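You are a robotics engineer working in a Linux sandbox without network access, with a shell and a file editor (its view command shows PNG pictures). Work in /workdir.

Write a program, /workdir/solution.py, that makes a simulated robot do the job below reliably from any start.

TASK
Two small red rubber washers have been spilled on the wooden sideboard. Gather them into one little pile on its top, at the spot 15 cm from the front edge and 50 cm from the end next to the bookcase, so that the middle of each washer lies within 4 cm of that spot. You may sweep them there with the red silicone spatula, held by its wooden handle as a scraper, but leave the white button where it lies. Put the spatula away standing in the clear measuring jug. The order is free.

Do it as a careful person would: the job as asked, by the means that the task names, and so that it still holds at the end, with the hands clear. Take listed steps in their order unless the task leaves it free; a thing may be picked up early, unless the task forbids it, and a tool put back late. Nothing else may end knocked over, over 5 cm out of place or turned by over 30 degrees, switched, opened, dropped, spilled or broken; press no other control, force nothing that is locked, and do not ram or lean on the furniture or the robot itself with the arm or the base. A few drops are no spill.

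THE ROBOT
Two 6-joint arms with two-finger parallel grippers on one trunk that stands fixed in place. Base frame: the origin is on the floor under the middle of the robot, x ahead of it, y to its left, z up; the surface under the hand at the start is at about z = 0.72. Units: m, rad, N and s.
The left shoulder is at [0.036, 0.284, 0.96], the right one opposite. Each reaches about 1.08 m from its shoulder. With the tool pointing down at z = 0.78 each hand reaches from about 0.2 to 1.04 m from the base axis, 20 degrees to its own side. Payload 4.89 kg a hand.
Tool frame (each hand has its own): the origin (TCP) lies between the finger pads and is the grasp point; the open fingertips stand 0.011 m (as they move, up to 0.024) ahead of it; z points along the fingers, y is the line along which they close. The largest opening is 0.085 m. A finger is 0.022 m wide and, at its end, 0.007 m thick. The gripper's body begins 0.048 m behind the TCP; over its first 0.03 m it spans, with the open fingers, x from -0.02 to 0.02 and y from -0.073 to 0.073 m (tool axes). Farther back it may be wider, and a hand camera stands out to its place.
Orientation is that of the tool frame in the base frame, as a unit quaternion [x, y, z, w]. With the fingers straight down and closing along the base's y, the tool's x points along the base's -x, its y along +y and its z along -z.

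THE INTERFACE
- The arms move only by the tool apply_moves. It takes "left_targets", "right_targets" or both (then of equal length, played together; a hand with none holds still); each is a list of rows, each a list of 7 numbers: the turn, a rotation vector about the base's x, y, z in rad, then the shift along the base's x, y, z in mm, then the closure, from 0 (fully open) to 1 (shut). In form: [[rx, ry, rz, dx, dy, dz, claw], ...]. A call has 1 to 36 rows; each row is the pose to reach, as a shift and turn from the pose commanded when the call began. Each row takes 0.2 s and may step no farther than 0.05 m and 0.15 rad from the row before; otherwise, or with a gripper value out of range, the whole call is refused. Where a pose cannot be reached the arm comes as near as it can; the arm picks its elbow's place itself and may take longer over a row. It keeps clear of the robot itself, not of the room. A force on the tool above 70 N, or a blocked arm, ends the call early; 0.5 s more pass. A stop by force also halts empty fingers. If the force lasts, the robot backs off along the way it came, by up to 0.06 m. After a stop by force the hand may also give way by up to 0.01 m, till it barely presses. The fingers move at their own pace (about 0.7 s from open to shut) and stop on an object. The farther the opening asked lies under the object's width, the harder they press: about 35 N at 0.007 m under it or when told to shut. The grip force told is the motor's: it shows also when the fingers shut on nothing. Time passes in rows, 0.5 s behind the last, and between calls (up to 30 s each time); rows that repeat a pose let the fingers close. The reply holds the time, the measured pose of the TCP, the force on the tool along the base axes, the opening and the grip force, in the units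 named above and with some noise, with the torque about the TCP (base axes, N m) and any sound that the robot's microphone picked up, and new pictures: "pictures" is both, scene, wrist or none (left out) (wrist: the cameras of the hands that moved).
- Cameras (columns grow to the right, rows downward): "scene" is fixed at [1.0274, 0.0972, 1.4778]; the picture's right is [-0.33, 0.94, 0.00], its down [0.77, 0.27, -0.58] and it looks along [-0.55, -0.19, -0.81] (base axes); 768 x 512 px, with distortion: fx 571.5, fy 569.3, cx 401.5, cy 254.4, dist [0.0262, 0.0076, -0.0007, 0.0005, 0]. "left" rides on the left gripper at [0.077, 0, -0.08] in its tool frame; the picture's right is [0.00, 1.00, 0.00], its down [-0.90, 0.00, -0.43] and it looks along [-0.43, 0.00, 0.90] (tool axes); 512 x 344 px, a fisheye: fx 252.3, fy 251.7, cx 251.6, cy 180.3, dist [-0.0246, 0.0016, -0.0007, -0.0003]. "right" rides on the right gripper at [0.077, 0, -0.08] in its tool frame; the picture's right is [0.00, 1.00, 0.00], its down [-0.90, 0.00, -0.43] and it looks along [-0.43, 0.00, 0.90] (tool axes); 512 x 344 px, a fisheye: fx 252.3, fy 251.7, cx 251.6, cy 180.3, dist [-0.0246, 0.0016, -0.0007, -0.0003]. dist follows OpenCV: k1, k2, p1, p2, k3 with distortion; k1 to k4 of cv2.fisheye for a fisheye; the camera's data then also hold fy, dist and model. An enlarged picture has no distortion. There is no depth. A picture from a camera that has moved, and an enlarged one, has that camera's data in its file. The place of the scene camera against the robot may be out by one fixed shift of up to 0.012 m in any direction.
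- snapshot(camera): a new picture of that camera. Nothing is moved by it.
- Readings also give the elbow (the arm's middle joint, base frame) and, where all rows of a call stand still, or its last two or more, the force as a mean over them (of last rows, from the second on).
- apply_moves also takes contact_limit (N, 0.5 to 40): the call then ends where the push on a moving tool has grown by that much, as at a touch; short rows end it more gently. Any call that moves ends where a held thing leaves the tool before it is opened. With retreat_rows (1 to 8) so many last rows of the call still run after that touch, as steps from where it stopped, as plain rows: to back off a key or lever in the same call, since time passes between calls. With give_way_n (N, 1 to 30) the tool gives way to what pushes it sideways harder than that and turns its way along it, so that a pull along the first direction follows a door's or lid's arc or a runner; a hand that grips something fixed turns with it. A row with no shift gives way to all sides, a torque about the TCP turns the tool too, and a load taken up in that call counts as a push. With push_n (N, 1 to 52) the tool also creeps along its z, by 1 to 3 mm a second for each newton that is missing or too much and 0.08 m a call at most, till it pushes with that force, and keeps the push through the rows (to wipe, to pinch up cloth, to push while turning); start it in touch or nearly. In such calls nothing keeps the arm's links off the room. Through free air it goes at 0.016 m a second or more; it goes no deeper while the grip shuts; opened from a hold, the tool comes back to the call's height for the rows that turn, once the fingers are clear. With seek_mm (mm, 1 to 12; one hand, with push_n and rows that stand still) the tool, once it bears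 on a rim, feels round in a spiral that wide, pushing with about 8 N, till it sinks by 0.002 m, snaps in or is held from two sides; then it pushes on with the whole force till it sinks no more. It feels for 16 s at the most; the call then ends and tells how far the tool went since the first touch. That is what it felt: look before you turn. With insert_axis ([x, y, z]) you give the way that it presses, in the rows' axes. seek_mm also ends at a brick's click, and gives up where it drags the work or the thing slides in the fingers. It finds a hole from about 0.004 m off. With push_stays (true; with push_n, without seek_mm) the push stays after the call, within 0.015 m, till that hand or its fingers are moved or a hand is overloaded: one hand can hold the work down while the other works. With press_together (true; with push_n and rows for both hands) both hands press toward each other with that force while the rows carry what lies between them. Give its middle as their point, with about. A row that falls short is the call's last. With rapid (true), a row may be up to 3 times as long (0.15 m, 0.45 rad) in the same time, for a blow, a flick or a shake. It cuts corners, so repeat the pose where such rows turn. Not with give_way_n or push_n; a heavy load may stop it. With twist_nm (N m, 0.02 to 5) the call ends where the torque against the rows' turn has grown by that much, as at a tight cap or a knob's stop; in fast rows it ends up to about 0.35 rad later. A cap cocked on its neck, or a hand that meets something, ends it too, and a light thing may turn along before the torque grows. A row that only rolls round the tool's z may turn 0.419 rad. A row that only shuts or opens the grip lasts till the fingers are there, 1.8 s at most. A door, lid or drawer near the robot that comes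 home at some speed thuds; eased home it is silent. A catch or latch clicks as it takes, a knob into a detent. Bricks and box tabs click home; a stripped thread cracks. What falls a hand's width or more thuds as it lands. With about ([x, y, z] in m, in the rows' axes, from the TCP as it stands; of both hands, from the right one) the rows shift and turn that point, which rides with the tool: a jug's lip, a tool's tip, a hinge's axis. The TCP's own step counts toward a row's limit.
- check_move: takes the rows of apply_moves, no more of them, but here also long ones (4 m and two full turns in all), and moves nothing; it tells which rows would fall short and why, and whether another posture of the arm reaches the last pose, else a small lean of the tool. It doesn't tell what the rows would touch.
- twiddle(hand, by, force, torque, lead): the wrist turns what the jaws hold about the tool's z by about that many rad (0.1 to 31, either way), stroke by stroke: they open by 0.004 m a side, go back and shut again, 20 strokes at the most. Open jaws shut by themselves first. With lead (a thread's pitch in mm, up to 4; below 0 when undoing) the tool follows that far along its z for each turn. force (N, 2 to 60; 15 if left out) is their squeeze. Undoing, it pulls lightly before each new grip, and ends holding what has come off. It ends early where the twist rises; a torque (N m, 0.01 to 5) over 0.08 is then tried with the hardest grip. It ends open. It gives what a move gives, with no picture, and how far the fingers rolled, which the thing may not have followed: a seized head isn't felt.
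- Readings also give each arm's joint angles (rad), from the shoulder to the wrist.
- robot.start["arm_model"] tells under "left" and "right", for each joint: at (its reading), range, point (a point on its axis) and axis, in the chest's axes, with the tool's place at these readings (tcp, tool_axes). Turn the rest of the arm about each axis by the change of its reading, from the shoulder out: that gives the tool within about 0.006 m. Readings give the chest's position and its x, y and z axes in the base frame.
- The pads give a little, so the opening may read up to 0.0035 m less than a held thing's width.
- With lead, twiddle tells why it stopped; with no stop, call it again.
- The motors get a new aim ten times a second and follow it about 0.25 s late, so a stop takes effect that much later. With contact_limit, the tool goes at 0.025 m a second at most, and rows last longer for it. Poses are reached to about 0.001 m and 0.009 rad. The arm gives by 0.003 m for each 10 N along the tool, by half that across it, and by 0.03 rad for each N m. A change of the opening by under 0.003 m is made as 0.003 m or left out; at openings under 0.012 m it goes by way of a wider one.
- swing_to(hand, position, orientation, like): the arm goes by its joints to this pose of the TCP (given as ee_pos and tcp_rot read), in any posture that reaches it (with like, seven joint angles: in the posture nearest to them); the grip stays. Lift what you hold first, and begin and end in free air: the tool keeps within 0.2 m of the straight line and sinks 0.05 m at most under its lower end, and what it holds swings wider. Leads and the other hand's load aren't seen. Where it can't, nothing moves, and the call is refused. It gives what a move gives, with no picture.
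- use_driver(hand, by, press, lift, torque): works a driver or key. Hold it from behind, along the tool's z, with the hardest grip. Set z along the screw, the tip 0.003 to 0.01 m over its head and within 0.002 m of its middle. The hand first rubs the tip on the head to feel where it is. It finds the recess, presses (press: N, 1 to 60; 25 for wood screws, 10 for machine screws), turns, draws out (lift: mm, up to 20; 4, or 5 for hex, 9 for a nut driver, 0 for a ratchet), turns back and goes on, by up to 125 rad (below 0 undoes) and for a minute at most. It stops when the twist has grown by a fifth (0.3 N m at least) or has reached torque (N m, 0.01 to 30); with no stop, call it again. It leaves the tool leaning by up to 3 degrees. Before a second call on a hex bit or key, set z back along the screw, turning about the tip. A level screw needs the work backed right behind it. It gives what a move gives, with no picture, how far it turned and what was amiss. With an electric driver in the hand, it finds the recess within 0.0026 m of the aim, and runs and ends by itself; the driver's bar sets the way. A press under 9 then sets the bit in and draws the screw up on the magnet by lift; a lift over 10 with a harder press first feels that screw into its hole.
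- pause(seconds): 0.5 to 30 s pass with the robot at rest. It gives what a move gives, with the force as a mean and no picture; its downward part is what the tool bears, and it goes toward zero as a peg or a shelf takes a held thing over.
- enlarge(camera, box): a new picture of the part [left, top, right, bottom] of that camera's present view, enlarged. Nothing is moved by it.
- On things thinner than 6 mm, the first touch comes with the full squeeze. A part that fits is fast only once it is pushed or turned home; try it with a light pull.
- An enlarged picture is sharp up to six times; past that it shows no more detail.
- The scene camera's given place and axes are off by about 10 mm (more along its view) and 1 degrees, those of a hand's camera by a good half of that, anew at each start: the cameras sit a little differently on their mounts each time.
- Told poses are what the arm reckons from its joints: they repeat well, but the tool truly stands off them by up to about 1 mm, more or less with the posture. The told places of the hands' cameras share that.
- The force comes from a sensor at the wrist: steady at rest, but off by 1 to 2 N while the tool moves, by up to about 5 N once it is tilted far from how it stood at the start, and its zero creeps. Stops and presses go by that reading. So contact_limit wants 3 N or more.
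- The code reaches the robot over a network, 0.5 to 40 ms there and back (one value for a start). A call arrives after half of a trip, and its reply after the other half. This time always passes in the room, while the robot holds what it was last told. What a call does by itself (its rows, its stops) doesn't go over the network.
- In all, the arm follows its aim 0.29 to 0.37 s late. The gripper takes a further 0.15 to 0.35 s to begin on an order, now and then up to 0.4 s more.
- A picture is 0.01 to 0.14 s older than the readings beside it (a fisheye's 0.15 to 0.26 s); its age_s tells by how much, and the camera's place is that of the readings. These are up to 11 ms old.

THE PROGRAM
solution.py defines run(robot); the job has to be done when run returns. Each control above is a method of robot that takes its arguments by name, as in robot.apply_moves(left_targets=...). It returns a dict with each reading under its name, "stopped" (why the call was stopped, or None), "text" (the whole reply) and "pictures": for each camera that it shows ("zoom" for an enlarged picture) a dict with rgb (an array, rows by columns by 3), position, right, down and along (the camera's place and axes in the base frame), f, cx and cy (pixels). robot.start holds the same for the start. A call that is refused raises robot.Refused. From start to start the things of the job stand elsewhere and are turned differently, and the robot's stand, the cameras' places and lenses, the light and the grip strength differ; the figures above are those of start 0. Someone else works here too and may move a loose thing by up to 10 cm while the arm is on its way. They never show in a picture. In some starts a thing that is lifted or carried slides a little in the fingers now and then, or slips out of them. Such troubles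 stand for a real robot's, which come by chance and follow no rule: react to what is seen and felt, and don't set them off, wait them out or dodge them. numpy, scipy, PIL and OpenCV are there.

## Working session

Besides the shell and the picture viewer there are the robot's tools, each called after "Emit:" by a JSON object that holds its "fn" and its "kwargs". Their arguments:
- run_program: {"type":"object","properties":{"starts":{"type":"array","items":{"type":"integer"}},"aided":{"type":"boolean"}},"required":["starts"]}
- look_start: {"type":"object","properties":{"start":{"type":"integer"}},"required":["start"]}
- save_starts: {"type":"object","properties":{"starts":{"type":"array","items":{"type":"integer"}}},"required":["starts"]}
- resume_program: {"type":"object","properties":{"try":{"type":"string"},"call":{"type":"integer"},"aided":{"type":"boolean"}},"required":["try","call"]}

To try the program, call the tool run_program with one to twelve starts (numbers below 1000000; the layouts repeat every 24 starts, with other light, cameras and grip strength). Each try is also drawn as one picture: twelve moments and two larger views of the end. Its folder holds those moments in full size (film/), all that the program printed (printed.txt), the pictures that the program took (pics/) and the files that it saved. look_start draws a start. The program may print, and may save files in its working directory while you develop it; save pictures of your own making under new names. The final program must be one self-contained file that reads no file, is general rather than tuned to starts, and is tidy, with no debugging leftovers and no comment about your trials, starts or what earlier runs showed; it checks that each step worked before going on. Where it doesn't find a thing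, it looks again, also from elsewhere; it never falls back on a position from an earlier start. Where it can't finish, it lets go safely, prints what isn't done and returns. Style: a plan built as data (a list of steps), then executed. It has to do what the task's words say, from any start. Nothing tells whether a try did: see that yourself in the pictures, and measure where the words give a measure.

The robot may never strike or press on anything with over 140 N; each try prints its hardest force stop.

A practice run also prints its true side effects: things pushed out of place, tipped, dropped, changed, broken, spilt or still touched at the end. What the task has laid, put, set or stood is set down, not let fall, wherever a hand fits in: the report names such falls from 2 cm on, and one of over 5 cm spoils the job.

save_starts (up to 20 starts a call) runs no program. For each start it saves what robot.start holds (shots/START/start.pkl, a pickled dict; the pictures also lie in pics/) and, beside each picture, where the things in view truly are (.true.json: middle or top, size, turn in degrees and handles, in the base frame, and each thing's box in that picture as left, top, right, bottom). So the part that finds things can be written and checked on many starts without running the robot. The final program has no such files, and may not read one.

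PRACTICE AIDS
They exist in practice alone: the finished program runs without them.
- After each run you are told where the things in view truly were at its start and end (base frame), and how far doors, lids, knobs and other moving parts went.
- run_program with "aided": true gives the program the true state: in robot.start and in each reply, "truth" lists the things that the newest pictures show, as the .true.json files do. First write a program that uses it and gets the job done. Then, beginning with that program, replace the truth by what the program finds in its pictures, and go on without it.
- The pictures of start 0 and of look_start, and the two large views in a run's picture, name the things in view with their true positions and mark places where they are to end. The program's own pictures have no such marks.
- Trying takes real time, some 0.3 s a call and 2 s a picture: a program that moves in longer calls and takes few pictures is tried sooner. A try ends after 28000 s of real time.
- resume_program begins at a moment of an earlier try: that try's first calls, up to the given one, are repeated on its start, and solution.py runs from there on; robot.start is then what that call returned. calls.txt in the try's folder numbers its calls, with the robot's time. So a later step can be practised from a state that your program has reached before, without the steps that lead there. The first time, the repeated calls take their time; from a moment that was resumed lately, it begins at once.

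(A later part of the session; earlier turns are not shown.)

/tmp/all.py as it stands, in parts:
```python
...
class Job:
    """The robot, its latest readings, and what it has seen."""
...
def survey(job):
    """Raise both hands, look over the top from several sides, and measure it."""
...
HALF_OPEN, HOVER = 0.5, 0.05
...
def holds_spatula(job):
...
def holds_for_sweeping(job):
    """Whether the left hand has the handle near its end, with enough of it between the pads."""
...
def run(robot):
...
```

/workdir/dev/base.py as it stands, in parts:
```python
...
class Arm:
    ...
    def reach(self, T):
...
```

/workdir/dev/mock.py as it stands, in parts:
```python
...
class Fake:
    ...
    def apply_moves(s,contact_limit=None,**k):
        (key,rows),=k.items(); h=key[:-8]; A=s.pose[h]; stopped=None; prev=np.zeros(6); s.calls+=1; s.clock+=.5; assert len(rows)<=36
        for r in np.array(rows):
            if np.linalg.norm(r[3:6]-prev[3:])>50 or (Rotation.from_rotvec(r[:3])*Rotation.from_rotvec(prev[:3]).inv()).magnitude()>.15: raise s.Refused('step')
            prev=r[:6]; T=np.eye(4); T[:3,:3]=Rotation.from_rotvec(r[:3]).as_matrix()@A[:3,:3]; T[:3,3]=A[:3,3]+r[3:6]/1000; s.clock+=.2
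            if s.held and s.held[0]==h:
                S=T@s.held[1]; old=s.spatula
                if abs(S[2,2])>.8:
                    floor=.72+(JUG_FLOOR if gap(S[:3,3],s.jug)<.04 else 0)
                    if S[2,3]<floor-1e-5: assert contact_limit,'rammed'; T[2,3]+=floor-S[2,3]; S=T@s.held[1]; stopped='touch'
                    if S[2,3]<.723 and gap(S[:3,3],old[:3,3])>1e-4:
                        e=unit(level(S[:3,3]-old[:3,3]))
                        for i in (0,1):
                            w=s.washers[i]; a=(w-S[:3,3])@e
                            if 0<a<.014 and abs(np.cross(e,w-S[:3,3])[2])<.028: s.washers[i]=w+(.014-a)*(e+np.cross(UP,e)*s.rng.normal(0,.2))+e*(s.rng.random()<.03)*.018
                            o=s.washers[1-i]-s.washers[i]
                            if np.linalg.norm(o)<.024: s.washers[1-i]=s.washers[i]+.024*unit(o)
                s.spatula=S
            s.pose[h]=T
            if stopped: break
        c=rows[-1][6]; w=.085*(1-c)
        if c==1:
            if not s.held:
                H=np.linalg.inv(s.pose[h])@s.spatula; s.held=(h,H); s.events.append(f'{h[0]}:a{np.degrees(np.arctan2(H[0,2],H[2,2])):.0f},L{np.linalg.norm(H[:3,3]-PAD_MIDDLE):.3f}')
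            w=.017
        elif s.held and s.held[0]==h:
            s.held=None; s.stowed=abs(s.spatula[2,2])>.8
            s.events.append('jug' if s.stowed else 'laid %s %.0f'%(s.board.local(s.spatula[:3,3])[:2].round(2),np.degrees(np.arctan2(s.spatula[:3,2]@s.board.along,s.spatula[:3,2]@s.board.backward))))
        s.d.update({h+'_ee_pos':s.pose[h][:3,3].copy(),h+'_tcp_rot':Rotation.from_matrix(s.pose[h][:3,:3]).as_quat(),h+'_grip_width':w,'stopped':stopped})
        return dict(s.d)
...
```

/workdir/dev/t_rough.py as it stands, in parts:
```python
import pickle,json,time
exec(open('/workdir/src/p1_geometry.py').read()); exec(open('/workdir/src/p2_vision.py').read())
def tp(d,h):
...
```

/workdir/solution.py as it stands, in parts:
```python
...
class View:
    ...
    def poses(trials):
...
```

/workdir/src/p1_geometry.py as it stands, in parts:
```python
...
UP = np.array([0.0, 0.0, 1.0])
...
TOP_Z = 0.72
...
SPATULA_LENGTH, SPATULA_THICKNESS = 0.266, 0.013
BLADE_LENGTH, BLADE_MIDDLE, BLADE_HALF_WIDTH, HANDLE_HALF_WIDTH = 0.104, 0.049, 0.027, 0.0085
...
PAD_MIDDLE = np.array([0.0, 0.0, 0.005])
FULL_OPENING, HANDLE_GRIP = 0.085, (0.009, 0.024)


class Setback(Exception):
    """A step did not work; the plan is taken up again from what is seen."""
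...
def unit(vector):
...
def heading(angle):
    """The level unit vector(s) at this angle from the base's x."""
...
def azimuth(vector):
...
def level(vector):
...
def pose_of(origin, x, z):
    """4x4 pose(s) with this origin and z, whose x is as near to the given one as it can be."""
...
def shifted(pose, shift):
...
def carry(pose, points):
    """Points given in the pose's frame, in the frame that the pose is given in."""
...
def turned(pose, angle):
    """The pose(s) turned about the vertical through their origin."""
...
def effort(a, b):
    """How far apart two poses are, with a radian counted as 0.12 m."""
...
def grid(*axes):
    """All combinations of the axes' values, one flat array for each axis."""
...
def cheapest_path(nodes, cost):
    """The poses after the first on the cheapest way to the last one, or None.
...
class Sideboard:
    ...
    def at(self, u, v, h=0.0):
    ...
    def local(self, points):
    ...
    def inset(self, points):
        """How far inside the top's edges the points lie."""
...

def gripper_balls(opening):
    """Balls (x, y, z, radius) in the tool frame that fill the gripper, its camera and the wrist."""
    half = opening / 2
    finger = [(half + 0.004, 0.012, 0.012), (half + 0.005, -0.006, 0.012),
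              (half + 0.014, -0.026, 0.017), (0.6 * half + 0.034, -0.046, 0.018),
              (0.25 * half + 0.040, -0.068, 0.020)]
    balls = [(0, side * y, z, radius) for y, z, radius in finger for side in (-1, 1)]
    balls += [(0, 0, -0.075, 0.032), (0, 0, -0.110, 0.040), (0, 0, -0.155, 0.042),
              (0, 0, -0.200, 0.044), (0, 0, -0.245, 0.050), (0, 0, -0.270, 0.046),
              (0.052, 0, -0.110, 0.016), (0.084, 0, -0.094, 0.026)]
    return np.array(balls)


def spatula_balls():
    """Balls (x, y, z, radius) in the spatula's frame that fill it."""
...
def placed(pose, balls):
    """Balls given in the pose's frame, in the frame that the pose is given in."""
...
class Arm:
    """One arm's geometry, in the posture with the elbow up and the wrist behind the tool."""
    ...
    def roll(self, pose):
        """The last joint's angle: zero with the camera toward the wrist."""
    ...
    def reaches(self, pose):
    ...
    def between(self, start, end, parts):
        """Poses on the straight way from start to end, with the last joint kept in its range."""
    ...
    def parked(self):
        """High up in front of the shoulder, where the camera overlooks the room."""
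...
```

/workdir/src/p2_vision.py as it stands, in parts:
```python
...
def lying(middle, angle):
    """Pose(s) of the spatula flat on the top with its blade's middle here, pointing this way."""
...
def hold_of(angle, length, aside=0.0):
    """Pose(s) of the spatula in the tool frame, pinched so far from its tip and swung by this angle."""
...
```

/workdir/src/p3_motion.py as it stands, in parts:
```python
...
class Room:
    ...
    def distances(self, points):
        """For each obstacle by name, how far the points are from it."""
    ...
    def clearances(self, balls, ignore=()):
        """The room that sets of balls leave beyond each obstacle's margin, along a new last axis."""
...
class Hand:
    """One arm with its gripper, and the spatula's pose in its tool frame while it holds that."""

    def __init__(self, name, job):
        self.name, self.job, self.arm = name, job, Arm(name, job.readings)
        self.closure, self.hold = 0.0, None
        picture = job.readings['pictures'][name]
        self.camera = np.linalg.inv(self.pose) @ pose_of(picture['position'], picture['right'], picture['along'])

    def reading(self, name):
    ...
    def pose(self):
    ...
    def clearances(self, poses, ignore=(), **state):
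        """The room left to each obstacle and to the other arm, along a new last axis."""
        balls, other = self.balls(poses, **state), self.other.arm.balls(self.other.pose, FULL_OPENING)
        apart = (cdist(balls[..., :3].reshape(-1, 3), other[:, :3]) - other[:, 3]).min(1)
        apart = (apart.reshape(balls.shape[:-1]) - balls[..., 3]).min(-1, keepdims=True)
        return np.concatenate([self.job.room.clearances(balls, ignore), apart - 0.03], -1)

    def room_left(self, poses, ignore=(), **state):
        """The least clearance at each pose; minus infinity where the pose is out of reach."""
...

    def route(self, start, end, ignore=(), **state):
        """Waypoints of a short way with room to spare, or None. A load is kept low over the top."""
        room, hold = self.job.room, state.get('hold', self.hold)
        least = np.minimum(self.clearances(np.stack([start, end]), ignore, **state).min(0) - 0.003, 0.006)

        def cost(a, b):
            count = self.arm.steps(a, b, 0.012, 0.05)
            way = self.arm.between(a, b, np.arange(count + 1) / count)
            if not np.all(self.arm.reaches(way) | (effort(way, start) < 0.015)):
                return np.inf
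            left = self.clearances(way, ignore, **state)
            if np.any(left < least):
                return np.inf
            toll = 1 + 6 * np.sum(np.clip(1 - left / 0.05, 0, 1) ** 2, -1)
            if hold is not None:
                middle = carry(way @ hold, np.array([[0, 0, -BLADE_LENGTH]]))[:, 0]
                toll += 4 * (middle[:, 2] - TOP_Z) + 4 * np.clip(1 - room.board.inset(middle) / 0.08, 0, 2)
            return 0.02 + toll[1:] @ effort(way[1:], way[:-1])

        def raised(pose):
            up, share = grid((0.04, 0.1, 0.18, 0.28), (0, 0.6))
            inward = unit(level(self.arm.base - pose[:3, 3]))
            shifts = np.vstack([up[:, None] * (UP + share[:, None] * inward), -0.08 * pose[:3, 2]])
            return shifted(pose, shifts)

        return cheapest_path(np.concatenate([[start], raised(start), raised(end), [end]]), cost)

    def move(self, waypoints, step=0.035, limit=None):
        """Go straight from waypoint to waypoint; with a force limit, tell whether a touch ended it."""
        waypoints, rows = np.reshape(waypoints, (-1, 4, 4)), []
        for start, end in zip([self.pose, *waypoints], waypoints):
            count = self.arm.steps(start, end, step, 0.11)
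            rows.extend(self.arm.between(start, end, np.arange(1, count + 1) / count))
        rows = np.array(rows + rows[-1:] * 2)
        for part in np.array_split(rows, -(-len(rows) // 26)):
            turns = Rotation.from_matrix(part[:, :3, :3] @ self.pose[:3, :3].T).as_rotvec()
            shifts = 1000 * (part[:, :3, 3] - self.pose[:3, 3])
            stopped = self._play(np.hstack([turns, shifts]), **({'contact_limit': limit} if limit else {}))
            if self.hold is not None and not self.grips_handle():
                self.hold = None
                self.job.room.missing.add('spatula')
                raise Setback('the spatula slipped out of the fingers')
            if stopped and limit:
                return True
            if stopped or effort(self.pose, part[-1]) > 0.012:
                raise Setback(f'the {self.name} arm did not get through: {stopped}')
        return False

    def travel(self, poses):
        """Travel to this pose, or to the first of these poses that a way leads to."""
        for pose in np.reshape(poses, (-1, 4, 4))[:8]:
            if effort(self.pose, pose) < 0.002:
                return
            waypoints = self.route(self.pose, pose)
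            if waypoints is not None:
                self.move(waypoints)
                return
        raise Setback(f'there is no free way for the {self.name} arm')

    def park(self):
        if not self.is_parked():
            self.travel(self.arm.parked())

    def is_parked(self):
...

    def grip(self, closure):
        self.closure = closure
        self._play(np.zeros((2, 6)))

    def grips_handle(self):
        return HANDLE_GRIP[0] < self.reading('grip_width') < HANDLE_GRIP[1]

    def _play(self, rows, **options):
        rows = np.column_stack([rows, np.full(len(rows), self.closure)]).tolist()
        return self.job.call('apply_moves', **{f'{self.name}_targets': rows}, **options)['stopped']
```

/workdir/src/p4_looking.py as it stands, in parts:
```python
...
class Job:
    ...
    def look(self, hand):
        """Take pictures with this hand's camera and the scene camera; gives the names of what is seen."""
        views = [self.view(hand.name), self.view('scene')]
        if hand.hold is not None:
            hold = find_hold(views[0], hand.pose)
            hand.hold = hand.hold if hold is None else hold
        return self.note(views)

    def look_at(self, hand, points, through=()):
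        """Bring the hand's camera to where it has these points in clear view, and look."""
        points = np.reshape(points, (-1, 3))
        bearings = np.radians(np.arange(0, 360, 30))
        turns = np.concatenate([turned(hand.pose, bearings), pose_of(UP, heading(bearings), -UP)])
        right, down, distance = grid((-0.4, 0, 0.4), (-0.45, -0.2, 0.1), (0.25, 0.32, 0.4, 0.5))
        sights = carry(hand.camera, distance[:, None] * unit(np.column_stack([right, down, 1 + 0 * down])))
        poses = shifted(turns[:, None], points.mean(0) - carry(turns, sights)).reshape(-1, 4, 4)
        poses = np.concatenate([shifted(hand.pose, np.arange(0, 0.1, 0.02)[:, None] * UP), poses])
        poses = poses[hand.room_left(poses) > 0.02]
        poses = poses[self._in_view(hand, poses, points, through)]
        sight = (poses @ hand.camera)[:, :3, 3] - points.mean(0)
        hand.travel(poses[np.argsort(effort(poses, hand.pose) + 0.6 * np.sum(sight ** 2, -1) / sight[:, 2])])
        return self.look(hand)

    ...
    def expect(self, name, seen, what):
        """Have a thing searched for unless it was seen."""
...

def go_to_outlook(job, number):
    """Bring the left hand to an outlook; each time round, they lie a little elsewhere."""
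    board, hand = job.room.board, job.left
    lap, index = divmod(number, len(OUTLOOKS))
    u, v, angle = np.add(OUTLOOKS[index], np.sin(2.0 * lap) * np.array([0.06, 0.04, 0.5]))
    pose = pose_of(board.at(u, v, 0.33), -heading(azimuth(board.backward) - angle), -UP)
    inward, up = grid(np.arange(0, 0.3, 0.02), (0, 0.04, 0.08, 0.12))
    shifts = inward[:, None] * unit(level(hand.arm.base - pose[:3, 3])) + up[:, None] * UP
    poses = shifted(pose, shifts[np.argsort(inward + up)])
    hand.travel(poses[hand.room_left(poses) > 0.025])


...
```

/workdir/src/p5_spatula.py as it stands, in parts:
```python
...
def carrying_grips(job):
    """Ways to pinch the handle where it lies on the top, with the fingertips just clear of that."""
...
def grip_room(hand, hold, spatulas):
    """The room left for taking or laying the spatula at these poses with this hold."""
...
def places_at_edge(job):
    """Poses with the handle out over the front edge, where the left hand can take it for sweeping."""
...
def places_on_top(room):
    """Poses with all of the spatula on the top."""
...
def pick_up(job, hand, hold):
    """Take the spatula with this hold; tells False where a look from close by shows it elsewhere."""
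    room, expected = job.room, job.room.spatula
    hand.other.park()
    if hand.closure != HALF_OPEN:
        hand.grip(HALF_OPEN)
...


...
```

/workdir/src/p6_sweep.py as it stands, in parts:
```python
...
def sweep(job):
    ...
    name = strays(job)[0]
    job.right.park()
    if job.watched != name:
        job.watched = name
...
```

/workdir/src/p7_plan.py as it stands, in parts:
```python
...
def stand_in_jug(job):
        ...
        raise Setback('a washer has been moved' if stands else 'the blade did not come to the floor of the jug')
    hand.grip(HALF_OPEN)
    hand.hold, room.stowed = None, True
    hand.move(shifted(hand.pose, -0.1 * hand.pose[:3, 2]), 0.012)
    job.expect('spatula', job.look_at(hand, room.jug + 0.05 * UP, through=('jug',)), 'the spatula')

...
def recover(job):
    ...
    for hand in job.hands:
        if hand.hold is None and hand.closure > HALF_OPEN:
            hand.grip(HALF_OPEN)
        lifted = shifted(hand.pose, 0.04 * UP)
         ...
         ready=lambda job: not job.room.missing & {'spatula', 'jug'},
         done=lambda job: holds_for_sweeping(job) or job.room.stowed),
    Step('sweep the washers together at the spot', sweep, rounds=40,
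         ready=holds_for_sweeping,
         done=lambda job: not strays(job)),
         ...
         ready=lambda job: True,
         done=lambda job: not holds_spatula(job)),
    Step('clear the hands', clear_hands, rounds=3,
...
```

```bash
cd /workdir && python3 - <<'E'
s=open('src/p3_motion.py').read()
s=s.replace('''        """The room left to each obstacle and to the other arm, along a new last axis."""
        balls, other = self.balls(poses, **state), self.other.arm.balls(self.other.pose, FULL_OPENING)
''','''        """The room left to each obstacle and to the other, parked arm, along a new last axis."""
        balls, other = self.balls(poses, **state), self.other.arm.balls(self.other.arm.parked(), FULL_OPENING)
''')
s=s.replace('''    def route(self, start, end, ignore=(), **state):
        """Waypoints of a short way with room to spare, or None. A load is kept low over the top."""
        room, hold = self.job.room, state.get('hold', self.hold)
''','''    def exposure(self, poses, hold):
        """Zero without a load; grows as the spatula is held higher, or nearer to the top's edges."""
        if hold is None:
            return 0
        middle = carry(poses @ hold, np.array([[0, 0, -BLADE_LENGTH]]))[:, 0]
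        return np.maximum(middle[:, 2] - TOP_Z, 0) + np.clip(1 - self.job.room.board.inset(middle) / 0.08, 0, 2)

    def route(self, start, end, ignore=(), **state):
        """Waypoints of a short way with room to spare, or None. A load is kept low over the top."""
''')
s=s.replace('''            if hold is not None:
                middle = carry(way @ hold, np.array([[0, 0, -BLADE_LENGTH]]))[:, 0]
                toll += 4 * (middle[:, 2] - TOP_Z) + 4 * np.clip(1 - room.board.inset(middle) / 0.08, 0, 2)
''','''            toll += 4 * self.exposure(way, state.get('hold', self.hold))
''')
s=s.replace('''that a way leads to."""
        for pose''','''that a way leads to."""
        self.other.park()
        for pose''')
open('src/p3_motion.py','w').write(s)
s=open('src/p4_looking.py').read()
s=s.replace('''        hand.travel(poses[np.argsort(effort(poses, hand.pose) + 0.6 * np.sum(sight ** 2, -1) / sight[:, 2])])
''','''        coarseness = np.sum(sight ** 2, -1) / sight[:, 2]
        cost = effort(poses, hand.pose) + 0.6 * coarseness + 0.3 * hand.exposure(poses, hand.hold)
        hand.travel(poses[np.argsort(cost)])
''')
s=s.replace("    job.right.park()\n    go_to_outlook","    go_to_outlook")
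open('src/p4_looking.py','w').write(s)
s=open('src/p5_spatula.py').read()
s=s.replace("    hand.other.park()\n","")
open('src/p5_spatula.py','w').write(s)
s=open('src/p6_sweep.py').read()
s=s.replace("    job.right.park()\n","")
open('src/p6_sweep.py','w').write(s)
E
sed -i 's/if abs(S\[2,2\])>.8:/if abs(S[2,2])>.8 and s.board.inset(S[:3,3])>0:/' dev/mock.py
export OMP_NUM_THREADS=1 OPENBLAS_NUM_THREADS=1
(timeout 250 python3 dev/mock.py 1 7 10 11 23 > /tmp/m1 2>&1 & 
cat > /tmp/t.py <<'E'
__name__='x'; exec(open('/workdir/dev/mock.py').read())
np.set_printoptions(legacy='1.25',suppress=True,linewidth=200)
_r=Hand.route
def route(self,a,b,*x,**k):
    w=_r(self,a,b,*x,**k)
    if w is None:
        B=self.job.room.board
        for P in(a,b): print(B.local(P[:3,3]).round(2),(B.axes@P[:3,2]).round(2),np.degrees(self.arm.roll(P)).round(),self.clearances(P).round(3))
        way=self.arm.between(a,b,np.linspace(0,1,9)); print(self.arm.reaches(way)); print(self.clearances(way).round(2)); print(list(self.job.room.distances(UP))); sys.exit()
    return w
Hand.route=route
F=Fake(13); run(F)
E
timeout 250 python3 /tmp/t.py; wait); cut -c1-300 /tmp/m1
```

```text
[0.25 0.06 0.24] [ 0.  0. -1.] 131.0 [0.078 0.287 0.038 0.264 0.223 0.167 0.137 0.063 0.38  0.062]
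[-0.    0.09  0.25] [-0.28 -0.   -0.96] 72.0 [0.078 0.29  0.027 0.05  0.027 0.462 0.299 0.095 0.556 0.074]
[ True  True  True  True  True  True  True  True  True]
[[ 0.08  0.29  0.04  0.26  0.22  0.17  0.14  0.06  0.38  0.06]
 [ 0.08  0.29  0.04  0.24  0.19  0.2   0.14  0.04  0.41  0.06]
 [ 0.08  0.29  0.03  0.21  0.17  0.23  0.15  0.01  0.45  0.06]
 [ 0.08  0.3   0.03  0.18  0.14  0.27  0.16 -0.01  0.49  0.05]
 [ 0.08  0.3   0.03  0.16  0.1   0.31  0.18 -0.01  0.5   0.05]
 [ 0.08  0.3   0.03  0.13  0.07  0.35  0.21  0.    0.51  0.05]
 [ 0.08  0.3   0.03  0.1   0.04  0.39  0.24  0.04  0.53  0.06]
 [ 0.08  0.29  0.03  0.08  0.02  0.42  0.27  0.06  0.54  0.06]
 [ 0.08  0.29  0.03  0.05  0.03  0.46  0.3   0.1   0.56  0.07]]
['trunk', 'wall', 'sideboard', 'bookcase', 0, 1, 'button', 'metronome', 'jug']
1 164s 60c 13l cpu 5| r:a-90,L0.125 laid [0.36 0.17] -18 l:a27,L0.222 11f 11f 11f jug | [15, 14] 
7 156s 56c 12l cpu 6| r:a90,L0.126 laid [0.55 0.18] -0 l:a27,L0.222 11b 11f jug | [16, 12] 
[('<module>', 77), ('run', 106), ('clear_hands', 52), ('park', 179), ('travel', 167), ('park', 179), ('travel', 167), ('park', 179), ('travel', 167), ('park', 179), ('travel', 167), ('park', 179), ('travel', 167), ('park', 179), ('travel', 167), ('park', 179), ('travel', 167), ('park', 179), ('trave
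10 28s 9c 1l cpu 30|  | [122, 48] {'Trying to take the spatula by its handle: no way was found to bring the spatula to the front edge.': 18}
11 169s 59c 12l cpu 5| r:a60,L0.147 laid [0.78 0.18] 9 l:a27,L0.222 11f 11f jug | [12, 13] 
23 181s 68c 14l cpu 10| l:a-90,L0.126 laid [0.45 0.18] -0 l:a27,L0.222 11b 5f 11f 11f jug | [10, 19] 
```

```bash
cd /workdir && python3 - <<'E'
s=open('src/p3_motion.py').read()
s=s.replace('''        def raised(pose):
            up, share = grid((0.04, 0.1, 0.18, 0.28), (0, 0.6))
            inward = unit(level(self.arm.base - pose[:3, 3]))
            shifts = np.vstack([up[:, None] * (UP + share[:, None] * inward), -0.08 * pose[:3, 2]])
            return shifted(pose, shifts)

        return cheapest_path(np.concatenate([[start], raised(start), raised(end), [end]]), cost)
''','''        def round_about(pose):
            inward, forward = unit(level(self.arm.base - pose[:3, 3])), -self.job.room.board.backward
            raised = [up * (UP + share * inward) for up in (0.04, 0.1, 0.18, 0.28) for share in (0, 0.6)]
            return shifted(pose, np.array([*raised, 0.05 * forward, 0.1 * forward, -0.08 * pose[:3, 2]]))

        stops = [round_about(pose) for pose in self.arm.between(start, end, (0, 0.5, 1))]
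        return cheapest_path(np.concatenate([[start], *stops, [end]]), cost)
''')
s=s.replace('''        self.other.park()
        for pose''','''        self.other.park()
        self._find_way(poses)

    def _find_way(self, poses):
        for pose''')
s=s.replace("            self.travel(self.arm.parked())","            self._find_way(self.arm.parked())")
open('src/p3_motion.py','w').write(s)
E
export OMP_NUM_THREADS=1 OPENBLAS_NUM_THREADS=1
cat > /tmp/t.py <<'E'
__name__='x'; exec(open('/workdir/dev/mock.py').read())
np.set_printoptions(legacy='1.25',suppress=True,linewidth=200)
F=Fake(10); job=Job(F); job.rounds[survey]=1; survey(job); room=job.room; b=room.board
print([h.is_parked() for h in job.hands],effort(job.right.pose,job.right.arm.parked()))
E=places_at_edge(job); S=places_on_top(room); G=carrying_grips(job); print(len(E),len(S))
for g in G:
    T=room.spatula@np.linalg.inv(g.hold)
    if g.hand.arm.reaches(T):
        c=g.hand.clearances(T,('spatula',),opening=.0425)
        print('  ',g.hand.name[0],round(np.degrees(np.arctan2(g.hold[0,2],g.hold[2,2]))),round(g.cost,2),g.hand.arm.reaches(shifted(T,HOVER*UP)),c.min().round(3),c.argmin(),(grip_room(g.hand,g.hold,E)>0).sum(),(grip_room(g.hand,g.hold,S)>0).sum())
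E
(timeout 250 python3 dev/mock.py 13 22 3 > /tmp/m1 2>&1 & python3 /tmp/t.py; wait); cut -c1-400 /tmp/m1
```

```text
[False, True] 0.0
92 272
   r -135 0.55 True -0.017 7 20 80
   r -150 0.68 True -0.053 7 15 32
13 210s 81c 16l cpu 43| l:a-90,L0.126 laid [0.58 0.18] -0 l:a27,L0.222 11f 11f 11f 11f 11f 11f jug | [14, 17] 
22 245s 91c 17l cpu 55| r:a-90,L0.126 laid [0.67 0.18] -0 l:a27,L0.222 11f 5f 11f 11f 11f 11f 11f jug | [15, 16] 
3 208s 79c 16l cpu 41| l:a90,L0.126 laid [0.57 0.18] -0 l:a27,L0.222 11f 5f 11f 5f 11f 11f jug | [15, 12] 
```

```bash
cd /workdir && export OMP_NUM_THREADS=1 OPENBLAS_NUM_THREADS=1
cat > /tmp/t.py <<'E'
__name__='x'; exec(open('/workdir/dev/mock.py').read())
np.set_printoptions(legacy='1.25',suppress=True,linewidth=200)
F=Fake(10); job=Job(F); job.rounds[survey]=1; survey(job); room=job.room; b=room.board
def mk(angle,length):
    hold = hold_of(angle, length); hold = pose_of(hold[:3, 3], np.sign(angle) * hold[:3, 0], hold[:3, 2])
    upright, leaning = abs(np.sin(angle)), abs(np.cos(angle))
    return shifted(hold,-((0.0235 - PAD_MIDDLE[2]) * upright + 0.011 * leaning + 0.0015 - SPATULA_THICKNESS / 2)*hold[:3,0])
for tw in (0,-20,20,-40,40):
  out=[]
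  for hand in job.hands:
    for a in np.r_[np.arange(30,121,7.5),-np.arange(60,151,7.5)]:
      for L in (.115,.125,.145,.17,.195):
        p=room.spatula[:3,3]-L*room.spatula[:3,2]; d=heading(azimuth(room.spatula[:3,2])+np.radians(tw)); S=pose_of(p+L*d,UP,d)
        r=grip_room(hand,mk(np.radians(a),L),S[None])[0]
        if r>-.01: out.append((round(r,3),hand.name[0],a,L))
  print(tw,len(out),sorted(out,key=lambda o:(-(o[0]>0),abs(abs(o[2])-90)))[:6])
import io
o=io.StringIO()
with contextlib.redirect_stdout(o): run(Fake(10))
print(o.getvalue()[-150:])
E
python3 /tmp/t.py
```

```text
Traceback (most recent call last):
  File "/tmp/t.py", line 16, in <module>
    print(tw,len(out),sorted(out,key=lambda o:(-(o[0]>0),abs(abs(o[2])-90)))[:6])
                      ~~~~~~^^^^^^^^^^^^^^^^^^^^^^^^^^^^^^^^^^^^^^^^^^^^^^^^
  File "/tmp/t.py", line 16, in <lambda>
    print(tw,len(out),sorted(out,key=lambda o:(-(o[0]>0),abs(abs(o[2])-90)))[:6])
                                               ^^^^^^^^^
TypeError: The numpy boolean negative, the `-` operator, is not supported, use the `~` operator or the logical_not function instead.
```

```bash
cd /workdir && export OMP_NUM_THREADS=1 OPENBLAS_NUM_THREADS=1; sed -i 's/(-(o\[0\]>0),/(o[0]<=0,/' /tmp/t.py; python3 /tmp/t.py 2>&1 | tail -12
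```

```text
0 1 [(-0.004, 'r', -127.5, 0.115)]
-20 6 [(0.005, 'r', 120.0, 0.115), (0.005, 'r', -120.0, 0.115), (0.005, 'r', -127.5, 0.115), (0.005, 'r', -127.5, 0.125), (0.003, 'r', -135.0, 0.115), (0.003, 'r', -135.0, 0.125)]
20 0 []
-40 1 [(0.005, 'r', 120.0, 0.115)]
40 0 []
found to bring the spatula to the front edge.
Not done: the washers lie at the spot
Not done: the spatula stands in the jug
Done: the hands are clear
```

```bash
cd /workdir && python3 - <<'E'
s=open('src/p1_geometry.py').read()
s=s.replace("FULL_OPENING, HANDLE_GRIP = 0.085, (0.009, 0.024)\n","FULL_OPENING = 0.085\n")
s=s.replace('''def gripper_balls(opening):''','''def fingertip(opening):
    """How far ahead of the TCP the fingertips stand at this opening."""
    return 0.0245 - 0.0135 * min(abs(opening) / FULL_OPENING, 1) ** 2.7


def gripper_balls(opening):''')
s=s.replace("finger = [(half + 0.004, 0.012, 0.012),","finger = [(half + 0.004, fingertip(opening) - 0.012, 0.012),")
open('src/p1_geometry.py','w').write(s)

s=open('src/p3_motion.py').read()
s=s.replace("        self.closure, self.hold = 0.0, None\n","        self.opening, self.hold, self.pinch = FULL_OPENING, None, 0.0\n")
s=s.replace('''"""One arm with its gripper, and the spatula's pose in its tool frame while it holds that."""''','''"""One arm with its gripper.

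    While it holds the spatula, hold is the spatula's pose in the tool frame and pinch its width there.
    """''')
s=s.replace("and not self.grips_handle():","and not self.pinches():")
s=s.replace('''    def grip(self, closure):
        self.closure = closure
        self._play(np.zeros((2, 6)))

    def grips_handle(self):
        return HANDLE_GRIP[0] < self.reading('grip_width') < HANDLE_GRIP[1]
''','''    def open_to(self, opening):
        if opening != self.opening:
            self.opening = opening
            self._play(np.zeros((2, 6)))

    def pinches(self):
        return abs(self.reading('grip_width') - self.pinch) < 0.008
''')
s=s.replace("np.full(len(rows), self.closure)","np.full(len(rows), 1 - self.opening / FULL_OPENING)")
open('src/p3_motion.py','w').write(s)

s=open('src/p4_looking.py').read()
s=s.replace('''        if hand.hold is not None:
            hold = find_hold''','''        if hand.holds_as_scraper():
            hold = find_hold''')
open('src/p4_looking.py','w').write(s)
s=open('src/p3_motion.py').read()
s=s.replace('''    def _play(self''','''    def holds_as_scraper(self):
        """Whether it has the handle near its end and nearly in line, with enough of it between the pads."""
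        return (self.hold is not None and self.hold[2, 2] > np.cos(np.radians(44)) and self.hold[0, 0] > 0
                and 0.2 < np.linalg.norm(self.hold[:3, 3] - PAD_MIDDLE) < SPATULA_LENGTH - 0.014)

    def _play(self''')
open('src/p3_motion.py','w').write(s)
E
cat > src/p5_spatula.py <<'E'
# ---------------------------------------------------------------------------- handling the spatula

# To sweep, the left hand pinches the handle near its end, nearly in line with it. The fingers get
# round the handle like that where it stands out over the front edge.
SCRAPER_ANGLE, SCRAPER_LENGTHS, OVERHANG = np.radians(27), (0.222, 0.229, 0.236), 0.042
FINGER_PLAY, HOVER = 0.026, 0.05

Grip = namedtuple('Grip', 'hand hold width cost')


def scraper_grips(job):
    return [Grip(job.left, hold_of(SCRAPER_ANGLE, length), 2 * HANDLE_HALF_WIDTH, 0)
            for length in SCRAPER_LENGTHS]


def carrying_grips(job):
    """Ways to pinch the spatula where it lies on the top, with the fingertips just clear of that.

    The blade is only for where the handle is out of reach.
    """
    spots = [(length, 2 * HANDLE_HALF_WIDTH, 3 * (length - 0.125)) for length in (0.125, 0.145, 0.17, 0.2, 0.23)]
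    spots += [(0.062, 2 * BLADE_HALF_WIDTH, 2.0), (0.04, 2 * BLADE_HALF_WIDTH, 2.2)]
    angles = np.radians([30, 45, 60, 75, 90, 105, 120, -60, -75, -90, -105, -120, -135, -150])
    grips = []
    for hand, angle, (length, width, cost) in itertools.product(job.hands, angles, spots):
        hold = hold_of(angle, length)
        face = np.sign(angle) * hold[:3, 0]
        upright, leaning = abs(np.sin(angle)), abs(np.cos(angle))
        rise = (fingertip(width) - PAD_MIDDLE[2]) * upright + 0.011 * leaning + 0.001 - SPATULA_THICKNESS / 2
        cost += 0.5 * leaning ** 2 + (0.3 if hand is job.right else 0)
        grips.append(Grip(hand, pose_of(hold[:3, 3] - rise * face, face, hold[:3, 2]), width, cost))
    return grips


def grip_room(grip, spatulas):
    """The room left for taking or laying the spatula at these poses with this grip."""
    tools = np.reshape(spatulas, (-1, 4, 4)) @ np.linalg.inv(grip.hold)
    left = grip.hand.room_left(tools, ('spatula',), opening=grip.width + FINGER_PLAY)
    return np.where(grip.hand.arm.reaches(shifted(tools, HOVER * UP)), left, -np.inf)


def bare_places(room, spatulas):
    """Those of these poses at which the spatula lies clear of everything else."""
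    left = room.clearances(placed(spatulas, spatula_balls()), ('spatula', 'sideboard'))
    return spatulas[left.min(-1) > 0.012]


def places_at_edge(job):
    """Poses with the handle out over the front edge, where the left hand can take it for sweeping."""
    board, grip = job.room.board, scraper_grips(job)[0]
    u, slant = grid(np.arange(0.2, 1.0, 0.025), np.radians(np.arange(-45, 46, 9)))
    angle = azimuth(board.backward) + slant
    places = bare_places(job.room, lying(
        board.at(u, -OVERHANG) + (SCRAPER_LENGTHS[0] - BLADE_MIDDLE) * heading(angle), angle))
    left = np.min([grip_room(grip, turned(places, slack)) for slack in (-0.04, 0, 0.04)], 0)
    roll = job.left.arm.roll(places @ np.linalg.inv(grip.hold))
    return places[(left > 0.004) & (np.abs(roll) < Arm.ROLL - 0.1)]


def places_on_top(room):
    """Poses with all of the spatula on the top."""
    u, v, angle = grid(np.arange(0.3, 0.95, 0.06), (0.05, 0.11, 0.17, 0.23), np.radians(np.arange(0, 360, 20)))
    places = lying(room.board.at(u, v), angle)
    ends = carry(places, np.array([[0, 0, 0], [0, 0, -SPATULA_LENGTH]]))
    return bare_places(room, places[room.board.inset(ends).min(-1) > 0.02])


def plan_carry(job):
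    """A grip and a place to carry the spatula to: the front edge, or a stop on the way there."""
    room, grips, edge = job.room, carrying_grips(job), places_at_edge(job)
    now = [grip for grip in grips if grip_room(grip, room.spatula)[0] > 0]

    def costs(some_grips, places):
        return np.array([np.where(grip_room(grip, places) > 0, grip.cost, np.inf)
                         for grip in some_grips]).reshape(len(some_grips), len(places))

    def first_feasible(places, onward):
        total = costs(now, places) + onward + effort(places, room.spatula)
        for flat in np.argsort(total, axis=None)[:min(np.isfinite(total).sum(), 12)]:
            grip, place = now[flat // len(places)], places[flat % len(places)]
            start, end = shifted(np.stack([room.spatula, place]) @ np.linalg.inv(grip.hold), HOVER * UP)
            if grip.hand.route(start, end, ('spatula',), hold=grip.hold, opening=grip.width) is not None:
                return grip, place
        return None

    slant = np.arccos(np.clip(edge[:, :3, 2] @ room.board.backward, -1, 1))
    plan = first_feasible(edge, 0.2 * slant)
    if plan is None:
        stops = places_on_top(room)
        onward = [grip for grip, row in zip(grips, costs(grips, edge)) if np.isfinite(row).any()]
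        plan = first_feasible(stops, costs(onward, stops).min(0, initial=np.inf))
    if plan is None:
        raise Setback('no way was found to bring the spatula to the front edge')
    return plan


def pick_up(job, grip):
    """Take the spatula with this grip; tells False where a look from close by shows it elsewhere."""
    room, hand, expected = job.room, grip.hand, job.room.spatula
    hand.open_to(grip.width + FINGER_PLAY)
    heights = shifted(expected @ np.linalg.inv(grip.hold), np.array([0.1, 0.075, HOVER])[:, None] * UP)
    hand.travel(heights[hand.room_left(heights) > 0])
    job.expect('spatula', job.look(hand), 'the spatula')
    if effort(room.spatula, expected) > 0.02 or grip_room(grip, room.spatula)[0] < -0.004:
        return False
    tool = room.spatula @ np.linalg.inv(grip.hold)
    hand.move(shifted(tool, 0.03 * UP))
    if hand.move(tool, 0.004, limit=5) and effort(hand.pose, tool) > 0.003:
        raise Setback('the fingers met something on the way to the spatula')
    hand.pinch = grip.width
    hand.open_to(0)
    if not hand.pinches():
        raise Setback('the fingers missed the spatula')
    hand.hold, room.spatula = grip.hold, None
    hand.move(shifted(hand.pose, HOVER * UP), 0.015)
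    return True


def lay_down(job, hand, places):
    """Lay the spatula at the first of these places that the hand gets to, and look at it."""
    hand.travel(shifted(np.reshape(places, (-1, 4, 4)) @ np.linalg.inv(hand.hold), HOVER * UP))
    above = hand.pose
    hand.move(shifted(above, (0.025 - HOVER) * UP))
    hand.move(shifted(above, -HOVER * UP), 0.003, limit=6)
    job.room.spatula, hand.hold = hand.pose @ hand.hold, None
    hand.open_to(hand.pinch + FINGER_PLAY)
    hand.move(above, 0.015)
    ends = carry(job.room.spatula, np.array([[0, 0, 0], [0, 0, -0.15]]))
    job.expect('spatula', job.look_at(hand, ends), 'the spatula')


def holder(job):
    return next((hand for hand in job.hands if hand.hold is not None), None)


def put_down(job):
    """Lay the spatula at the front edge or, failing that, wherever the top is bare."""
    hand, choices = holder(job), []
    for places in (places_at_edge(job), places_on_top(job.room)):
        places = places[grip_room(Grip(hand, hand.hold, hand.pinch, 0), places) > 0]
        choices.extend(places[np.argsort(effort(places, hand.pose @ hand.hold))[:4]])
    lay_down(job, hand, choices)


def take_spatula(job):
    """Take the spatula for sweeping or, where it doesn't lie right for that, lay it better."""
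    if holder(job):
        put_down(job)
        return
    for grip in scraper_grips(job):
        if grip_room(grip, job.room.spatula)[0] > 0.002:
            pick_up(job, grip)
            return
    grip, place = plan_carry(job)
    if pick_up(job, grip):
        lay_down(job, grip.hand, place)


E
python3 - <<'E'
s=open('/workdir/src/p7_plan.py').read()
s=s.replace("    hand.grip(HALF_OPEN)\n    hand.hold, room.stowed = None, True\n","    hand.hold, room.stowed = None, True\n    hand.open_to(hand.pinch + FINGER_PLAY)\n")
s=s.replace("hand.closure > HALF_OPEN:\n            hand.grip(HALF_OPEN)","hand.opening == 0:\n            hand.open_to(hand.pinch + FINGER_PLAY)")
s=s.replace("holds_for_sweeping(job) or","job.left.holds_as_scraper() or").replace("ready=holds_for_sweeping,","ready=lambda job: job.left.holds_as_scraper(),")
s=s.replace("holds_spatula(job)","holder(job)")
open('/workdir/src/p7_plan.py','w').write(s)
s=open('/workdir/dev/mock.py').read()
s=s.replace("            w=.017\n","            w=.017 if np.linalg.norm(s.held[1][:3,3])>.1 else .054\n")
open('/workdir/dev/mock.py','w').write(s)
E
export OMP_NUM_THREADS=1 OPENBLAS_NUM_THREADS=1
(timeout 550 python3 dev/mock.py 10 0 1 2 4 6 > /tmp/m1 2>&1 & timeout 550 python3 dev/mock.py 8 7 11 12 20 21 > /tmp/m2 2>&1; wait); cat /tmp/m1 /tmp/m2 | cut -c1-320
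```

```text
10 165s 63c 13l cpu 8| r:a-120,L0.063 laid [0.63 0.18] -0 l:a27,L0.222 11f 11f 11f jug | [15, 11] 
0 179s 67c 14l cpu 11| r:a-90,L0.125 laid [0.27 0.16] -27 l:a27,L0.222 11f -8b 11f 11f jug | [14, 11] 
1 163s 60c 13l cpu 8| r:a-90,L0.125 laid [0.36 0.17] -18 l:a27,L0.222 11f 11f 11f jug | [15, 14] 
2 195s 71c 14l cpu 10| r:a-90,L0.125 laid [0.42 0.18] -9 l:a27,L0.222 11f 11f 11f 11f jug | [16, 15] 
4 189s 71c 14l cpu 9| r:a90,L0.125 laid [0.57 0.18] -0 l:a27,L0.222 11f 11f 11f 11f jug | [18, 10] 
6 168s 63c 13l cpu 9| l:a-135,L0.146 laid [0.67 0.14] -36 l:a27,L0.222 11b 11f 11f jug | [10, 16] 
8 157s 55c 12l cpu 9| l:a-135,L0.146 laid [0.72 0.14] -36 l:a27,L0.222 11f 11f jug | [15, 19] 
7 155s 57c 12l cpu 11| r:a90,L0.126 laid [0.55 0.18] -0 l:a27,L0.222 11b 11f jug | [16, 12] 
11 159s 55c 12l cpu 7| r:a-60,L0.147 laid [0.78 0.18] 9 l:a27,L0.222 11f 11f jug | [12, 13] 
12 166s 62c 13l cpu 10| l:a-90,L0.125 laid [0.58 0.18] -0 l:a27,L0.222 11f 11f 11f jug | [9, 15] 
20 181s 68c 14l cpu 10| r:a90,L0.125 laid [0.42 0.18] -9 l:a27,L0.222 11f 11f 11f 11f jug | [10, 14] 
21 163s 64c 14l cpu 8| l:a90,L0.125 laid [0.59 0.14] -36 l:a27,L0.222 11f 11f 11f 11f jug | [4, 20] 
```

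```bash
cd /workdir && cat > /tmp/t.py <<'E'
__name__='x'; exec(open('/workdir/dev/mock.py').read())
np.set_printoptions(legacy='1.25',suppress=True,linewidth=200)
for n in (10,23,21,5):
    F=Fake(n); job=Job(F); job.rounds[survey]=1; survey(job)
    print(n,job.right.clearances(job.right.pose).round(3),job.right.arm.reaches(job.right.pose),list(job.room.distances(UP)))
E
python3 /tmp/t.py
cat > dev/rec.py <<'E'


import pickle as _pickle, copy as _copy, sys as _sys
class _Recorder:
    def __init__(self, robot):
        self._robot, self.start, self.Refused, self.log = robot, robot.start, robot.Refused, [('start', {}, self._pack(robot.start))]
    def _pack(self, r):
        r = dict(r); r.pop('text', None)
        r['pictures'] = {c: dict(p, rgb=cv2.imencode('.png', p['rgb'])[1]) for c, p in (r.get('pictures') or {}).items()}
        f, stack = _sys._getframe(2), []
        while f and f.f_code.co_name != 'run':
            stack.append(f.f_code.co_name)
            if f.f_code.co_name == 'call': job = f.f_locals['self']; r['state'] = _copy.deepcopy(dict({k: v for k, v in vars(job.room).items() if k != 'board'}, board=job.room.board and vars(job.room.board), errors=job.errors, holds=[h.hold for h in job.hands]))
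            f = f.f_back
        r['stack'] = [n for n in stack[::-1] if n not in ('call', '_play', '_find_way', 'view')]
        return r
    def __getattr__(self, name):
        def call(**k):
            r = getattr(self._robot, name)(**k); self.log.append((name, k, self._pack(r))); return r
        return call
_run = run
def run(robot):
    rec = _Recorder(robot)
    try:
        _run(rec)
    finally:
        _pickle.dump(rec.log, open('log.pkl', 'wb'))
E
cat > dev/build.sh <<'E'
cd /workdir; cat src/p*.py > solution.py; [ "$1" = final ] || cat dev/rec.py >> solution.py; python3 -c "exec(open('/workdir/solution.py').read())"
E
sh dev/build.sh
```

```text
10 [0.078 0.313 0.265 0.014 0.548 0.665 0.718 0.371 0.918 0.816 0.387] True ['trunk', 'wall', 'sideboard', 'bookcase', 0, 1, 'button', 'metronome', 'jug', 'spatula']
23 [0.078 0.313 0.285 0.003 0.463 0.705 0.641 0.403 0.756 0.584 0.387] True ['trunk', 'wall', 'sideboard', 'bookcase', 0, 1, 'button', 'metronome', 'jug', 'spatula']
21 [0.078 0.429 0.425 0.119 0.638 0.719 0.795 0.561 1.084 0.813 0.387] True ['trunk', 'wall', 'sideboard', 'bookcase', 0, 1, 'button', 'metronome', 'jug', 'spatula']
5 [0.078 0.313 0.247 0.089 0.313 0.486 0.544 0.318 0.695 0.666 0.387] True ['trunk', 'wall', 'sideboard', 'bookcase', 0, 1, 'button', 'metronome', 'jug', 'spatula']
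```

Emit:
{"fn": "run_program", "kwargs": {"starts": [0,10,13], "aided": true}}

```text
start 0: the program ran to its end; ended at 299 s after 135 calls; force stops 0; side effects: bowl scraper is still touched; picture: runs/011_start0/film.png
truly, at the start (base frame, m): tap washer middle [0.567, -0.197, 0.722], turned -36.0 degrees; teak sideboard top top [0.971, 0.019, 0.72], turned -135.0 degrees; tap washer middle [0.638, -0.115, 0.722], turned -48.0 degrees; silicone spatula middle [0.798, -0.167, 0.726], turned -122.0 degrees; water jug top [0.73, -0.022, 0.724], turned 47.0 degrees; metronome rod middle [0.486, -0.373, 0.855], turned to 0.0 degrees (shut -32.0, open 32.0); metronome catch middle [0.481, -0.368, 0.782], slid to 0.0 (shut 0.0, open 0.04); metronome middle [0.53, -0.417, 0.825], turned -135.0 degrees; metronome key middle [0.476, -0.471, 0.75], turned to 0.0 degrees (shut 0.0, open 360.0); measuring jug middle [0.74, -0.011, 0.792], turned 47.0 degrees; coat button middle [0.682, -0.378, 0.722], turned 45.0 degrees; top teak sideboard drawer middle [0.551, -0.306, 0.597], slid to 0.0 (shut 0.0, open 0.338)
truly, at the end (base frame, m): tap washer middle [0.698, -0.152, 0.722], turned -34.0 degrees; teak sideboard top top [0.971, 0.019, 0.72], turned -135.0 degrees; tap washer middle [0.72, -0.141, 0.722], turned -50.0 degrees; silicone spatula middle [0.511, -0.142, 0.962], turned 86.0 degrees; water jug top [0.73, -0.022, 0.724], turned 47.0 degrees; metronome rod middle [0.486, -0.373, 0.855], turned to 0.0 degrees (shut -32.0, open 32.0); metronome catch middle [0.481, -0.368, 0.782], slid to 0.0 (shut 0.0, open 0.04); metronome middle [0.53, -0.417, 0.825], turned -135.0 degrees; measuring jug middle [0.74, -0.011, 0.792],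 turned 47.0 degrees; metronome key middle [0.476, -0.471, 0.75], turned to 0.0 degrees (shut 0.0, open 360.0); coat button middle [0.682, -0.378, 0.722], turned 45.0 degrees; book middle [0.338, -0.687, 1.216], turned -135.0 degrees
truly, parts that move: metronome rod turns from -32 (shut) to 32 (open) degrees: 0 at the start, 0 to 0 on the way, 0 at the end; metronome catch slides from 0 (shut) to 40 (open) mm: 0 at the start, 0 to 0 on the way, 0 at the end; metronome key turns from 0 (shut) to 360 (open) degrees: 0 at the start, 0 to 0 on the way, 0 at the end; top teak sideboard drawer slides from 0 (shut) to 338 (open) mm: 0 at the start, 0 to 0 on the way, 0 at the end; record player tone arm turns from 0 (shut) to 44 (open) degrees: 0 at the start, 0 to 0 on the way, 0 at the end; middle teak sideboard drawer slides from 0 (shut) to 338 (open) mm: 0 at the start, 0 to 0 on the way, 0 at the end
Trying to stand the spatula in the jug: the jug is not where it was.
Trying to stand the spatula in the jug: the jug is not where it was.
Trying to stand the spatula in the jug: the jug is not where it was.
Trying to stand the spatula in the jug: the jug is not where it was.
Trying to stand the spatula in the jug: the jug is not where it was.
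Trying to stand the spatula in the jug: the jug is not where it was.
Trying to stand the spatula in the jug: the jug is not where it was.
Trying to stand the spatula in the jug: the jug is not where it was.
Trying to let go of the spatula: there is no free way for the left arm.
Trying to let go of the spatula: there is no free way for the left arm.
Trying to let go of the spatula: there is no free way for the left arm.
Done: the washers lie at the spot
Not done: the spatula stands in the jug
Not done: the hands are clear

start 10: the program ran to its end; ended at 241 s after 119 calls; force stops 0; side effects: none; picture: runs/011_start10/film.png
truly, at the start (base frame, m): tap washer middle [0.629, -0.149, 0.722], turned 45.0 degrees; teak sideboard top top [1.006, 0.054, 0.72], turned -135.0 degrees; tap washer middle [0.733, -0.06, 0.722], turned -97.0 degrees; silicone spatula middle [1.002, 0.003, 0.726], turned -123.0 degrees; water jug top [1.069, 0.295, 0.724], turned -55.0 degrees; metronome rod middle [0.522, -0.338, 0.855], turned to 0.0 degrees (shut -32.0, open 32.0); metronome middle [0.566, -0.382, 0.825], turned -135.0 degrees; metronome catch middle [0.516, -0.332, 0.782], slid to 0.0 (shut 0.0, open 0.04); metronome key middle [0.512, -0.436, 0.75], turned to 0.0 degrees (shut 0.0, open 360.0); coat button middle [0.827, -0.234, 0.722], turned 45.0 degrees; top teak sideboard drawer middle [0.587, -0.271, 0.597], slid to 0.0 (shut 0.0, open 0.338)
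truly, at the end (base frame, m): tap washer middle [0.629, -0.149, 0.722], turned 45.0 degrees; teak sideboard top top [1.006, 0.054, 0.72], turned -135.0 degrees; tap washer middle [0.733, -0.06, 0.722], turned -97.0 degrees; silicone spatula middle [1.016, 0.018, 0.726], turned -114.0 degrees; water jug top [1.069, 0.295, 0.724], turned -55.0 degrees; book middle [0.374, -0.651, 1.216], turned -135.0 degrees; book middle [0.364, -0.675, 1.215], turned -135.0 degrees; book middle [0.346, -0.685, 1.219], turned -135.0 degrees
truly, parts that move: metronome rod turns from -32 (shut) to 32 (open) degrees: 0 at the start, 0 to 0 on the way, 0 at the end; metronome catch slides from 0 (shut) to 40 (open) mm: 0 at the start, 0 to 0 on the way, 0 at the end; metronome key turns from 0 (shut) to 360 (open) degrees: 0 at the start, 0 to 0 on the way, 0 at the end; top teak sideboard drawer slides from 0 (shut) to 338 (open) mm: 0 at the start, 0 to 0 on the way, 0 at the end; right teak sideboard door turns from 0 (shut) to 108 (open) degrees: 0 at the start, 0 to 0 on the way, 0 at the end
Trying to take the spatula by its handle: the fingers missed the spatula.
Trying to take the spatula by its handle: the fingers missed the spatula.
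Trying to take the spatula by its handle: the fingers missed the spatula.
Trying to take the spatula by its handle: the fingers missed the spatula.
Trying to take the spatula by its handle: the fingers missed the spatula.
Trying to take the spatula by its handle: the fingers missed the spatula.
Trying to take the spatula by its handle: the fingers missed the spatula.
Trying to take the spatula by its handle: the fingers missed the spatula.
Trying to take the spatula by its handle: the fingers missed the spatula.
Trying to take the spatula by its handle: the fingers missed the spatula.
Trying to take the spatula by its handle: the fingers missed the spatula.
Trying to take the spatula by its handle: the fingers missed the spatula.
Trying to take the spatula by its handle: no way was found to bring the spatula to the front edge.
Trying to take the spatula by its handle: no way was found to bring the spatula to the front edge.
Trying to take the spatula by its handle: no way was found to bring the spatula to the front edge.
Trying to take the spatula by its handle: no way was found to bring the spatula to the front edge.
Trying to take the spatula by its handle: no way was found to bring the spatula to the front edge.
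Trying to take the spatula by its handle: no way was found to bring the spatula to the front edge.
Not done: the washers lie at the spot
Not done: the spatula stands in the jug
Done: the hands are clear

start 13: the program ran to its end; ended at 495 s after 241 calls; force stops 0; side effects: bowl scraper on the floor; picture: runs/011_start13/film.png
truly, at the start (base frame, m): tap washer middle [0.353, -0.402, 0.722], turned 130.0 degrees; teak sideboard top top [0.971, 0.019, 0.72], turned -135.0 degrees; tap washer middle [0.628, -0.13, 0.722], turned 93.0 degrees; silicone spatula middle [0.732, -0.073, 0.726], turned -45.0 degrees; water jug top [0.938, 0.104, 0.724], turned -115.0 degrees; metronome rod middle [0.486, -0.373, 0.855], turned to 0.0 degrees (shut -32.0, open 32.0); metronome middle [0.53, -0.417, 0.825], turned -135.0 degrees; metronome catch middle [0.481, -0.368, 0.782], slid to 0.0 (shut 0.0, open 0.04); coat button middle [0.665, -0.395, 0.722], turned 45.0 degrees; metronome key middle [0.476, -0.471, 0.75], turned to 0.0 degrees (shut 0.0, open 360.0)
truly, at the end (base frame, m): tap washer middle [0.716, -0.151, 0.722], turned 146.0 degrees; teak sideboard top top [0.971, 0.019, 0.72], turned -135.0 degrees; tap washer middle [0.7, -0.131, 0.722], turned 97.0 degrees; silicone spatula middle [0.3, 0.936, 0.007], turned -56.0 degrees; water jug top [0.938, 0.104, 0.724], turned -115.0 degrees; book middle [0.338, -0.687, 1.216], turned -135.0 degrees
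truly, parts that move: metronome rod turns from -32 (shut) to 32 (open) degrees: 0 at the start, -0.5 to 0 on the way, -0.5 at the end; metronome catch slides from 0 (shut) to 40 (open) mm: 0 at the start, 0 to 40 on the way, 40 at the end; metronome key turns from 0 (shut) to 360 (open) degrees: 0 at the start, 0 to 0 on the way, 0 at the end; record player tone arm turns from 0 (shut) to 44 (open) degrees: 0 at the start, 0 to 0 on the way, 0 at the end; top teak sideboard drawer slides from 0 (shut) to 338 (open) mm: 0 at the start, 0 to 0 on the way, 0 at the end; right teak sideboard door turns from 0 (shut) to 108 (open) degrees: 0 at the start, 0 to 0 on the way, 0 at the end; middle teak sideboard drawer slides from 0 (shut) to 338 (open) mm: 0 at the start, 0 to 0 on the way, 0 at the end
Trying to sweep the washers together at the spot: the spatula slipped out of the fingers.
Trying to sweep the washers together at the spot: the spatula slipped out of the fingers.
Trying to take the spatula by its handle: the spatula slipped out of the fingers.
Trying to stand the spatula in the jug: the spatula slipped out of the fingers.
Done: the washers lie at the spot
Not done: the spatula stands in the jug
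Done: the hands are clear
```

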